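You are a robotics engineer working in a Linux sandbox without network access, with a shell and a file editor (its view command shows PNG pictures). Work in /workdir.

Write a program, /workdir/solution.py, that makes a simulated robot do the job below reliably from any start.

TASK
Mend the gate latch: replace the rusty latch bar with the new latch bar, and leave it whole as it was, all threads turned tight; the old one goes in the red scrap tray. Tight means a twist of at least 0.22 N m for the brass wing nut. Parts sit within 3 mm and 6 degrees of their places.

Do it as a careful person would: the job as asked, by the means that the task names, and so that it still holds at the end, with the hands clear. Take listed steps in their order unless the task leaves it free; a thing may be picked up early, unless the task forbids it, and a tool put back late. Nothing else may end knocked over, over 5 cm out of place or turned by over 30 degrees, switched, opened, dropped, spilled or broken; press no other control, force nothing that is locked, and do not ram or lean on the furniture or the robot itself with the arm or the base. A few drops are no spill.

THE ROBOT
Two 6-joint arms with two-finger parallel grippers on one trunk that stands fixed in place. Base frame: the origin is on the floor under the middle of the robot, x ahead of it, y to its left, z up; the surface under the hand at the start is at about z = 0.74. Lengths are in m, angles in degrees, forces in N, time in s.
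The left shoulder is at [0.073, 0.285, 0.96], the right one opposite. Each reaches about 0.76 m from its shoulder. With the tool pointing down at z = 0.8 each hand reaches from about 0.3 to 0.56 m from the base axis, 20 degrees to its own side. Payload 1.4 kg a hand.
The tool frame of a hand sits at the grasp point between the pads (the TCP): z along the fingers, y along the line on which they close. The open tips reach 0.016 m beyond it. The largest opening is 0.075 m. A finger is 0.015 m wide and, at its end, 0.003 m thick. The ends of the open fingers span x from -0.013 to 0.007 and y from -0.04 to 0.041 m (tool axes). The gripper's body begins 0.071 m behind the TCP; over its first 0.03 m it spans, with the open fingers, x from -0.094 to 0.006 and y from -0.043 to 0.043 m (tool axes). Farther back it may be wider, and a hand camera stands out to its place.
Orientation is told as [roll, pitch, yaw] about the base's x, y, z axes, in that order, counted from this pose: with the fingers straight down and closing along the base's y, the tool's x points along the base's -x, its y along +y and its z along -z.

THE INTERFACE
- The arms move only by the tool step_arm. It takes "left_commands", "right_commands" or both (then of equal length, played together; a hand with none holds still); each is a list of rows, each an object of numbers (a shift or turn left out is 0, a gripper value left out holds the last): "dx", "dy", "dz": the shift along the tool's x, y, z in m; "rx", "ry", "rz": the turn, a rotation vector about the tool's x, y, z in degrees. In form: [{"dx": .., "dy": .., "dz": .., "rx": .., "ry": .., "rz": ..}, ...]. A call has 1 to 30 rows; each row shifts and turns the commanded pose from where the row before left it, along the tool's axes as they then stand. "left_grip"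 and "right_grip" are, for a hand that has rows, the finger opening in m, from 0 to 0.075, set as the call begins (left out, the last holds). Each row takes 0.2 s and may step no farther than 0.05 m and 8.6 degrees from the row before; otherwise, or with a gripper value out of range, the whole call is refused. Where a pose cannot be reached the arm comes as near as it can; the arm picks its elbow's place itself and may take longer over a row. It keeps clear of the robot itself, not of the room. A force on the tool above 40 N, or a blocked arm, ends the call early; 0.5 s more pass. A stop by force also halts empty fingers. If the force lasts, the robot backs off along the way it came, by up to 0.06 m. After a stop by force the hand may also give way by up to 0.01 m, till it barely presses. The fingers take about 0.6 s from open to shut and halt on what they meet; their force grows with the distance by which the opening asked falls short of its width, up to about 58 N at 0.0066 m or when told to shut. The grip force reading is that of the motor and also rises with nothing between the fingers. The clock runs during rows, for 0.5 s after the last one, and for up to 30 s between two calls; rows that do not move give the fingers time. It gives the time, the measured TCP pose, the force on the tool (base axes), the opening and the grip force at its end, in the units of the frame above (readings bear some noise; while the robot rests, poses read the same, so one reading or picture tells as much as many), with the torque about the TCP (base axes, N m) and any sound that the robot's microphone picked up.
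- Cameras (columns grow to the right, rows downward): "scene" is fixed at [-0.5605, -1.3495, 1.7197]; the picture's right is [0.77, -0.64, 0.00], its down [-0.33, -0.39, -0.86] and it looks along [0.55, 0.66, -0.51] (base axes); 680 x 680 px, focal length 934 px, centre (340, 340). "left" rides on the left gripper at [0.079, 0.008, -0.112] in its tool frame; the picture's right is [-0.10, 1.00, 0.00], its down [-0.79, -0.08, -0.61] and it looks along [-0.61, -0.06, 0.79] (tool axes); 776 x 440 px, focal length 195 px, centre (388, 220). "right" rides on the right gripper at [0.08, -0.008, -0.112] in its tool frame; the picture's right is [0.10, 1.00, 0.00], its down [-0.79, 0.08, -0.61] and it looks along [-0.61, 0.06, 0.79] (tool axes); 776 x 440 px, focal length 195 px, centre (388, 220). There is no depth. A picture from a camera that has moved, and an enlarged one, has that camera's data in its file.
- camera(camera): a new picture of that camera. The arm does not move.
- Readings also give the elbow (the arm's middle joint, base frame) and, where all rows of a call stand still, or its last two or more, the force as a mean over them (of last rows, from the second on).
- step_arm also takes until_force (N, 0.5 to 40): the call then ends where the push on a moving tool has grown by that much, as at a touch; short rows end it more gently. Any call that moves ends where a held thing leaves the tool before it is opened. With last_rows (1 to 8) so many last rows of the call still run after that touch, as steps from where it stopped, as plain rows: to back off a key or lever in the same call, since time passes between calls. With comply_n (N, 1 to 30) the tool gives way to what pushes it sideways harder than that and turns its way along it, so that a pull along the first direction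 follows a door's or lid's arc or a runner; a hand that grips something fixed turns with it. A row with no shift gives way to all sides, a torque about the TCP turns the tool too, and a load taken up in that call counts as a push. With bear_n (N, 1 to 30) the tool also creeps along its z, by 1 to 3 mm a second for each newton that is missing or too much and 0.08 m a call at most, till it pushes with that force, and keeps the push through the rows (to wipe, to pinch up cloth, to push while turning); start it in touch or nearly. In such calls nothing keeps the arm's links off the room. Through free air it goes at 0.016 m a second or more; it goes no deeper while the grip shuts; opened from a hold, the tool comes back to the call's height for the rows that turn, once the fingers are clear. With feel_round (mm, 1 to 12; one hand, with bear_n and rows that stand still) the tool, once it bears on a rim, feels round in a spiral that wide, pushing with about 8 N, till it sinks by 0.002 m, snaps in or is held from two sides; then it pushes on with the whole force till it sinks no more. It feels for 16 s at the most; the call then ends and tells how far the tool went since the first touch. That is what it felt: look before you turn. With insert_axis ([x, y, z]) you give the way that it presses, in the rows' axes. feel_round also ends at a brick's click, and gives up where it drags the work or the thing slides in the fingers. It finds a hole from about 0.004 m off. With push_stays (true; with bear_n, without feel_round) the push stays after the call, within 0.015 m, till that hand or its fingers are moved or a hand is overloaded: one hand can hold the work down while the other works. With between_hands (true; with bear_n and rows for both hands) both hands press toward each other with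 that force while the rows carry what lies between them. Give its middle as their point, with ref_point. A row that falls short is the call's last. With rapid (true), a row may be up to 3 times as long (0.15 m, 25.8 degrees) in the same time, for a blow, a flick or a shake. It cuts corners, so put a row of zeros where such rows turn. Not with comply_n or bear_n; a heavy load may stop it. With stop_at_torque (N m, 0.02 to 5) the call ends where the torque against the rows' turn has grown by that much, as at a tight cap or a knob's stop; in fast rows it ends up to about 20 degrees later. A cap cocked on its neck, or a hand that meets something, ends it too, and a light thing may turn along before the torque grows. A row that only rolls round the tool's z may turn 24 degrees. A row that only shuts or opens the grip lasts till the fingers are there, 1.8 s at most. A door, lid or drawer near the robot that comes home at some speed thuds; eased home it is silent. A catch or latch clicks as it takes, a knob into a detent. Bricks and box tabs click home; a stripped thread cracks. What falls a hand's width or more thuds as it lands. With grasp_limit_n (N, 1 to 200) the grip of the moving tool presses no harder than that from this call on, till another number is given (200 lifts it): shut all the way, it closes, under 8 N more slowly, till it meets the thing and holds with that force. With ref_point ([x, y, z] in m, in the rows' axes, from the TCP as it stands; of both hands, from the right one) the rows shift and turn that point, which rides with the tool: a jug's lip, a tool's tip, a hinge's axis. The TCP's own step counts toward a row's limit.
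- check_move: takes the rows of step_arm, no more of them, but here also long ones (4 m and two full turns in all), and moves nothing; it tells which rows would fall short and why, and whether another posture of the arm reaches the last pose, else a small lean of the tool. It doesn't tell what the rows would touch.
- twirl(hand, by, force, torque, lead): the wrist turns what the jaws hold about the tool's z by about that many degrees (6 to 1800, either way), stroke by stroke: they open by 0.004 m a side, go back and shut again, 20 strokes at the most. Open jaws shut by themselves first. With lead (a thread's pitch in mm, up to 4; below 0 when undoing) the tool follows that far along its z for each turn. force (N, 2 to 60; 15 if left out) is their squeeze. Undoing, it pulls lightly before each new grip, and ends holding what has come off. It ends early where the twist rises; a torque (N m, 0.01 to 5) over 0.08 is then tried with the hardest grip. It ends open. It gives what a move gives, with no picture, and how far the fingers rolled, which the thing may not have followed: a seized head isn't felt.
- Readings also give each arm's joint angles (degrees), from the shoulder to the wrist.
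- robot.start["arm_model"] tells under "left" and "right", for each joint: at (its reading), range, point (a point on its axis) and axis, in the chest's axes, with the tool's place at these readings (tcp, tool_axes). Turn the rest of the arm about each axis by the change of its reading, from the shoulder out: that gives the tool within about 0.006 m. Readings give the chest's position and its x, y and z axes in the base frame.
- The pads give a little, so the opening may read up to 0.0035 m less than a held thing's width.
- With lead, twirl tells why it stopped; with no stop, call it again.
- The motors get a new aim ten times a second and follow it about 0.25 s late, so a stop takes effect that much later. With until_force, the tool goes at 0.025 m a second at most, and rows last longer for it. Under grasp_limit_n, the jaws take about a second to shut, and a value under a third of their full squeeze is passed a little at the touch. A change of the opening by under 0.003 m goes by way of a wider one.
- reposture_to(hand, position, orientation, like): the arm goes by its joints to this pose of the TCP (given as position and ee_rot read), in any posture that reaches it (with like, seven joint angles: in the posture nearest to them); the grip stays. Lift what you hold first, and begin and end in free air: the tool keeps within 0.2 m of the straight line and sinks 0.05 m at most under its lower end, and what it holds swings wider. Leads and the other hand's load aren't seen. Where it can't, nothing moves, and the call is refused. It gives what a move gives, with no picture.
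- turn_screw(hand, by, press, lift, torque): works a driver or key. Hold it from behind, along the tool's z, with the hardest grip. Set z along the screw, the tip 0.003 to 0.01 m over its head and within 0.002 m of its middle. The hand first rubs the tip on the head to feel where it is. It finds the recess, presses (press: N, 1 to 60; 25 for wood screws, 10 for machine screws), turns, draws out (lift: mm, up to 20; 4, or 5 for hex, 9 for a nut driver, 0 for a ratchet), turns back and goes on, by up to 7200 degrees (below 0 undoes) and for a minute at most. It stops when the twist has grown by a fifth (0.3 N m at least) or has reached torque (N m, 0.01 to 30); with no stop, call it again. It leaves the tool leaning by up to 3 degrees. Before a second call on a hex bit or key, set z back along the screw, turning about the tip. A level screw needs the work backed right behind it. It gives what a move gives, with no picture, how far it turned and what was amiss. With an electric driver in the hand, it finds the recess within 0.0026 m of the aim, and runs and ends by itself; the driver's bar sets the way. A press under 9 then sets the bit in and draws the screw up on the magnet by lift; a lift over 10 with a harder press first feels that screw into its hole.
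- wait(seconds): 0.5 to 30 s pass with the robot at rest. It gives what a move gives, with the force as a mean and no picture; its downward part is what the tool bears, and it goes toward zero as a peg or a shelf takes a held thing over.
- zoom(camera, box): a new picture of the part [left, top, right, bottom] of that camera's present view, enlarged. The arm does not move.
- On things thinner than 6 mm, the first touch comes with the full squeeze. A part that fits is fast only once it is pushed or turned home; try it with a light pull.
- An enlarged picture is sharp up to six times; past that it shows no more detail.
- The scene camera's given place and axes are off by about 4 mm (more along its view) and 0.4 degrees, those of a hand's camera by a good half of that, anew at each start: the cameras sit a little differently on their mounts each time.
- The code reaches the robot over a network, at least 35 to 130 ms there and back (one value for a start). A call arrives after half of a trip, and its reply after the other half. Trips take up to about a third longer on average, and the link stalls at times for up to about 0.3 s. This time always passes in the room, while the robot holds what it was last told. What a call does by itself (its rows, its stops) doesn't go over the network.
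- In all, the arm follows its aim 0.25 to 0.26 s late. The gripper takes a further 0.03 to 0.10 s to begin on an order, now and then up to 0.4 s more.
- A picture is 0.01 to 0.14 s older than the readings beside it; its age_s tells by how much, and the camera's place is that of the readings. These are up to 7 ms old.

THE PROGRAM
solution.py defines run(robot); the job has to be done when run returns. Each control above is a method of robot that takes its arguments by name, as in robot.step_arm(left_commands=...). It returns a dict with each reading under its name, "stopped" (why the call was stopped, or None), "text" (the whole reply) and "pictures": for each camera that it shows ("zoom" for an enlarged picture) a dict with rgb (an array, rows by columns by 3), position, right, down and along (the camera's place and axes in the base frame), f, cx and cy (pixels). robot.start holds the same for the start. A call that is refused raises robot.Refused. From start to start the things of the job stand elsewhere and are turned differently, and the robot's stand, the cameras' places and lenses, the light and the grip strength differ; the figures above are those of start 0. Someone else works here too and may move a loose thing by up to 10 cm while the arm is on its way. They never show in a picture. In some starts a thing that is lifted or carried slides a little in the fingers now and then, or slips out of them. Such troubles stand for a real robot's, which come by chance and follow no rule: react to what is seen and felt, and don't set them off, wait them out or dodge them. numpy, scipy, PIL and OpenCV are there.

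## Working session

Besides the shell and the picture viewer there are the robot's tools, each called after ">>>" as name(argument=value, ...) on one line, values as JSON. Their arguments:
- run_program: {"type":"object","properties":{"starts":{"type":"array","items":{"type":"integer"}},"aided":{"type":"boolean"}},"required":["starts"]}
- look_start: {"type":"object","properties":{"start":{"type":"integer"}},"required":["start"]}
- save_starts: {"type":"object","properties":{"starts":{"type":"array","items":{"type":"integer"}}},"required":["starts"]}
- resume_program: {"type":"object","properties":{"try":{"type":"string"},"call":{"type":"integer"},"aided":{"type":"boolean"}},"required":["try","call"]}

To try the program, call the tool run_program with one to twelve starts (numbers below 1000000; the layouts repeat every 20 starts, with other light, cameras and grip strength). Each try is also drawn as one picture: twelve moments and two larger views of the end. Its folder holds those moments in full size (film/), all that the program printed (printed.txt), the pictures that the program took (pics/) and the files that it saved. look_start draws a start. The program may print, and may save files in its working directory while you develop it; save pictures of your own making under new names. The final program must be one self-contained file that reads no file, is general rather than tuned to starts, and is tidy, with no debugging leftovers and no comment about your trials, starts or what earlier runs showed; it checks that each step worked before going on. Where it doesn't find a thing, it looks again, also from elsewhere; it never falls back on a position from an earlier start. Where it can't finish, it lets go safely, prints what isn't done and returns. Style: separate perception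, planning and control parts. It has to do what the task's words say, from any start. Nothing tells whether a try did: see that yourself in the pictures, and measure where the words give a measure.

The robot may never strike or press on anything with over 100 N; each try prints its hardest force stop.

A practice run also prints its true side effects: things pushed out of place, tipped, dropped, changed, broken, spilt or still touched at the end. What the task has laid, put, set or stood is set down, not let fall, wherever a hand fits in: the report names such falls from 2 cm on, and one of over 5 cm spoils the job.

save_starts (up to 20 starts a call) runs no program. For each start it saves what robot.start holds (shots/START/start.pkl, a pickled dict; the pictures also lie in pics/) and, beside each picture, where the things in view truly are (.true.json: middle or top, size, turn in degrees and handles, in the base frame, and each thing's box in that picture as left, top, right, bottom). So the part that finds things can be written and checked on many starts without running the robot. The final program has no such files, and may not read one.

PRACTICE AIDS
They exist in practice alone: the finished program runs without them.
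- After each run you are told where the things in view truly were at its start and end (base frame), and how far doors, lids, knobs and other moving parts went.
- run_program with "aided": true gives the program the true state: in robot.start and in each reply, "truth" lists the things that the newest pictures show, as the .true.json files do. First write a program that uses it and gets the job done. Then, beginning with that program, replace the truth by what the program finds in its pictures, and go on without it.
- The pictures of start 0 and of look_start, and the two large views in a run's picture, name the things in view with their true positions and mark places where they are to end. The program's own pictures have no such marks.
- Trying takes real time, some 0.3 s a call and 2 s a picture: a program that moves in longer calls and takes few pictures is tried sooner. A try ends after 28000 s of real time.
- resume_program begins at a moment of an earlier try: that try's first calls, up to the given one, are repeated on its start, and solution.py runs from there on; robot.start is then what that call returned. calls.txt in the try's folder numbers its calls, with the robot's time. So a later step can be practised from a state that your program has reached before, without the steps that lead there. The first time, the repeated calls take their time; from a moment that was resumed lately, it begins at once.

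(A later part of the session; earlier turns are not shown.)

View /workdir/pics/m.png

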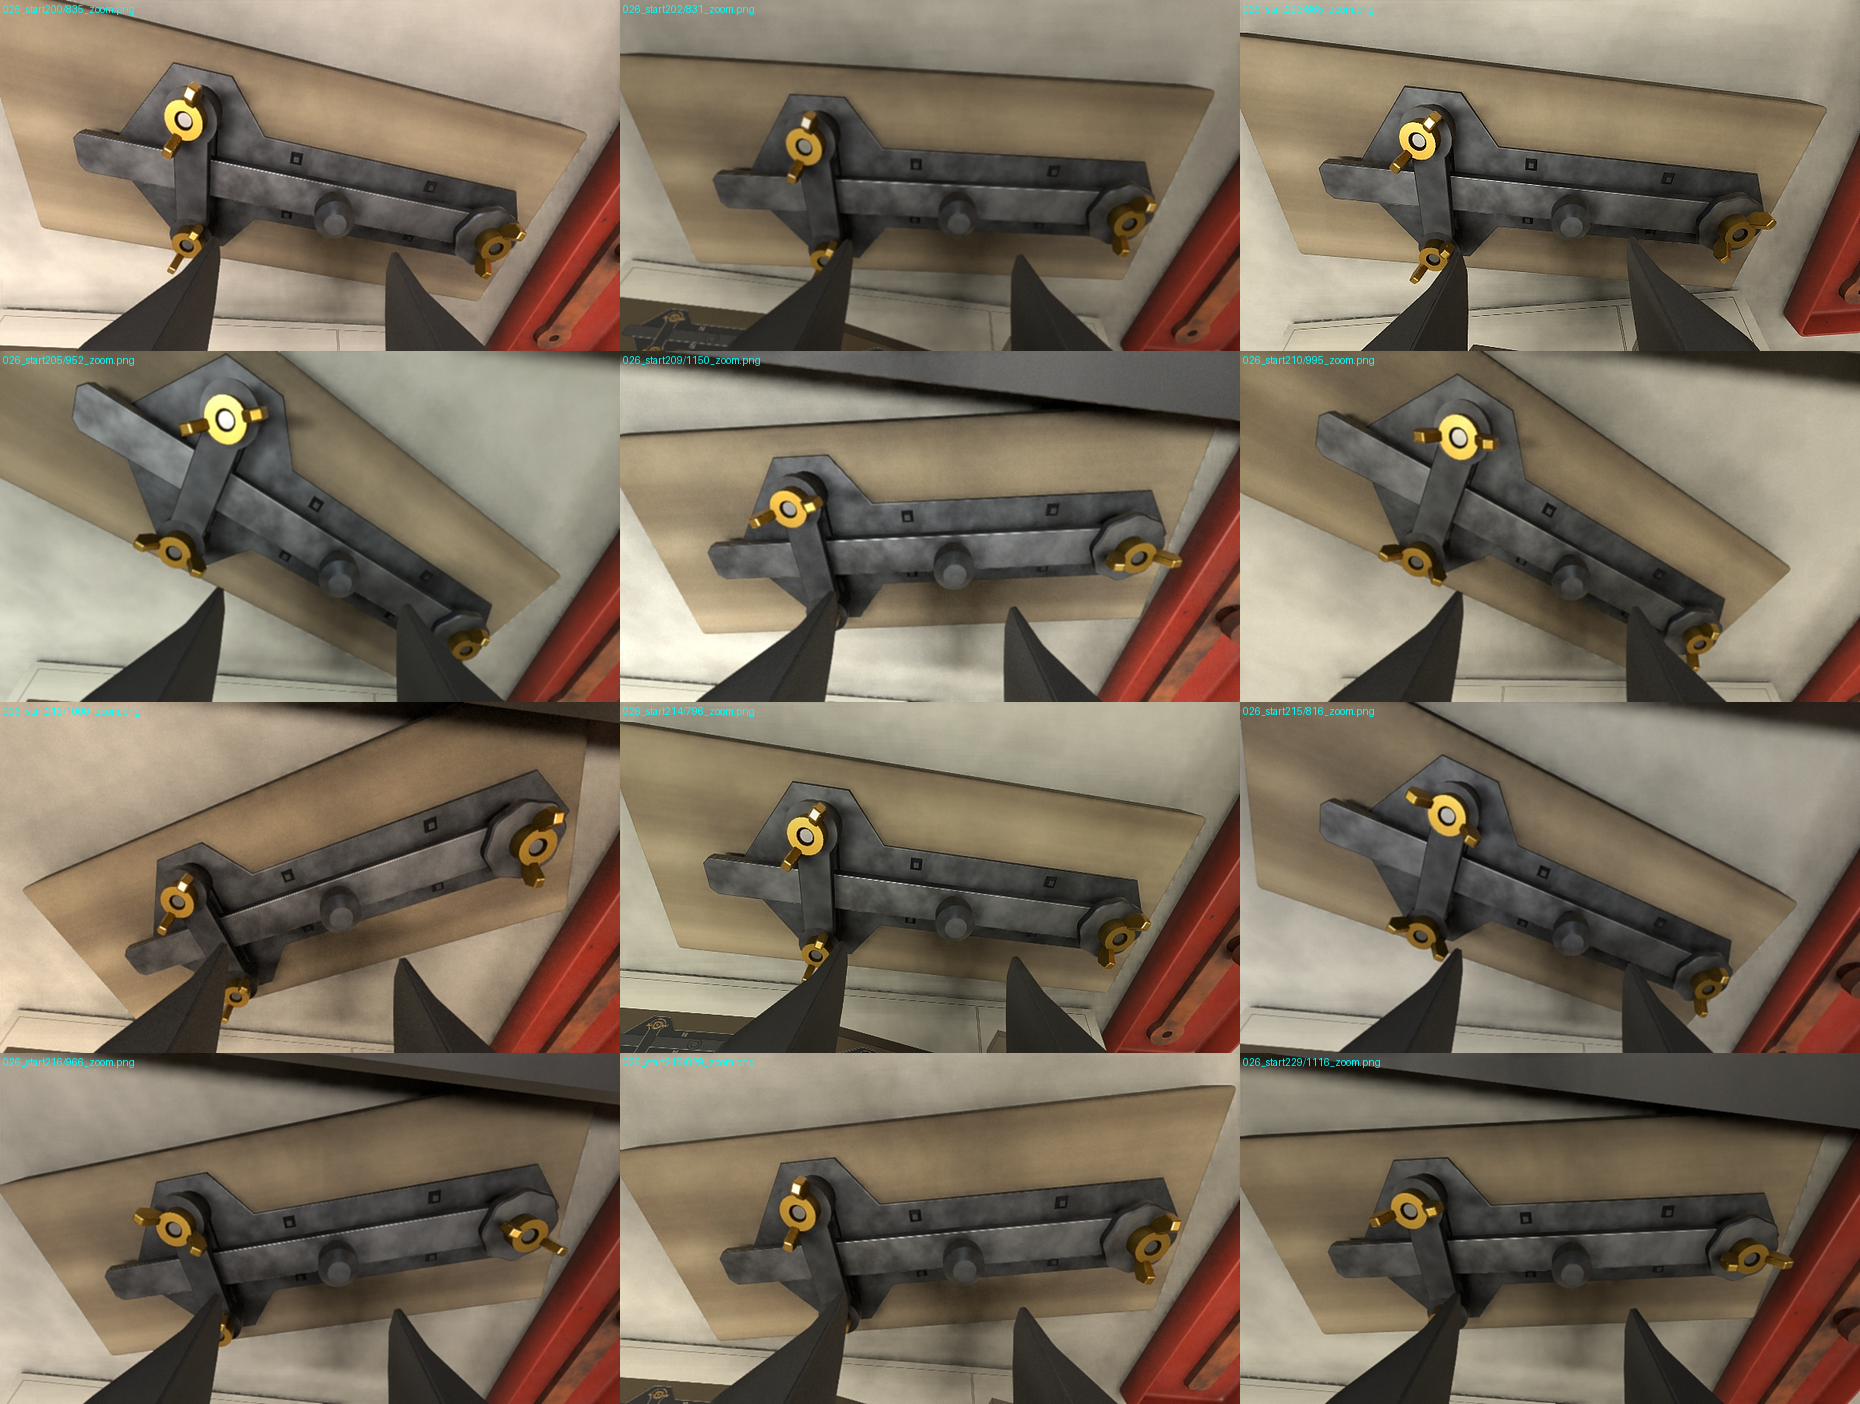

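```bash
cd /workdir && wc -l solution.py && python3 -m py_compile solution.py && grep -n "^import\|^from" solution.py; echo ---; grep -n -i "truth\|open(\|pickle\|imwrite\|\.save(\|np\.load\|debug\|trial\|start [0-9]\|layout\|TODO\|aided" solution.py; echo ---; grep -n "print(" solution.py; echo ---; sed -n 1,40p solution.py; echo ---; for s in 200 202 203 205 209 210 212 214 215 216 219 229; do echo "== $s"; cat runs/026_start$s/printed.txt; done
```

```text
2396 solution.py
6:import collections
7:import contextlib
8:import itertools
9:from dataclasses import dataclass
11:import cv2
12:import numpy as np
13:from scipy.spatial import ConvexHull
14:from scipy.spatial.transform import Rotation
---
---
2369:            print(f"Setback: {trouble}.")
2390:            print(f"The {nut.name} took a twist of {twist:.2f} N m.")
2392:        print(f"Not done: {'; '.join(missing)}." if missing else "The gate latch is mended.")
---
"""Mend the gate latch: swap the rusty bar for the new one and screw the latch together again.

The hand cameras measure every part against a solid model of it. The latch board is the
reference from which each arm learns how far its true pose lies from its readings.
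"""
import collections
import contextlib
import itertools
from dataclasses import dataclass

import cv2
import numpy as np
from scipy.spatial import ConvexHull
from scipy.spatial.transform import Rotation

# ======================================================================================
# Geometry: poses are 4 x 4 matrices in metres, angles are in degrees unless told otherwise
# ======================================================================================

MM = 0.001
DEG = np.pi / 180
FINGERS_DOWN = np.diag([-1.0, 1.0, -1.0, 1.0])


def frame(rotation, position):
    pose = np.eye(4)
    pose[:3, :3], pose[:3, 3] = rotation, position
    return pose


def shift(x=0.0, y=0.0, z=0.0):
    return frame(np.eye(3), (x, y, z))


def rodrigues(vector):
    return cv2.Rodrigues(np.array(vector, float))[0]


def turn(x=0.0, y=0.0, z=0.0):
    return frame(rodrigues(np.array([x, y, z]) * DEG), 0.0)
---
== 200
The pivot wing nut took a twist of 0.53 N m.
The near wing nut took a twist of 0.45 N m.
The far wing nut took a twist of 0.51 N m.
The gate latch is mended.
== 202
The pivot wing nut took a twist of 0.48 N m.
The near wing nut took a twist of 0.39 N m.
The far wing nut took a twist of 0.49 N m.
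The gate latch is mended.
== 203
Setback: the rosette is not between the fingers.
The pivot wing nut took a twist of 0.50 N m.
The near wing nut took a twist of 0.40 N m.
The far wing nut took a twist of 0.42 N m.
The gate latch is mended.
== 205
Setback: the right arm fell short: out of reach.
The pivot wing nut took a twist of 0.45 N m.
The near wing nut took a twist of 0.48 N m.
The far wing nut took a twist of 0.45 N m.
The gate latch is mended.
== 209
The pivot wing nut took a twist of 0.49 N m.
The near wing nut took a twist of 0.41 N m.
The far wing nut took a twist of 0.39 N m.
The gate latch is mended.
== 210
Setback: the far wing nut is not between the fingers.
The pivot wing nut took a twist of 0.44 N m.
The near wing nut took a twist of 0.58 N m.
The far wing nut took a twist of 0.45 N m.
The gate latch is mended.
== 212
The pivot wing nut took a twist of 0.42 N m.
The near wing nut took a twist of 0.62 N m.
The far wing nut took a twist of 0.47 N m.
The gate latch is mended.
== 214
The pivot wing nut took a twist of 0.53 N m.
The near wing nut took a twist of 0.56 N m.
The far wing nut took a twist of 0.40 N m.
The gate latch is mended.
== 215
The pivot wing nut took a twist of 0.42 N m.
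The near wing nut took a twist of 0.48 N m.
The far wing nut took a twist of 0.44 N m.
The gate latch is mended.
== 216
The pivot wing nut took a twist of 0.49 N m.
The near wing nut took a twist of 0.43 N m.
The far wing nut took a twist of 0.45 N m.
The gate latch is mended.
== 219
The pivot wing nut took a twist of 0.50 N m.
The near wing nut took a twist of 0.48 N m.
The far wing nut took a twist of 0.41 N m.
The gate latch is mended.
== 229
The pivot wing nut took a twist of 0.40 N m.
The near wing nut took a twist of 0.47 N m.
The far wing nut took a twist of 0.40 N m.
The gate latch is mended.
```

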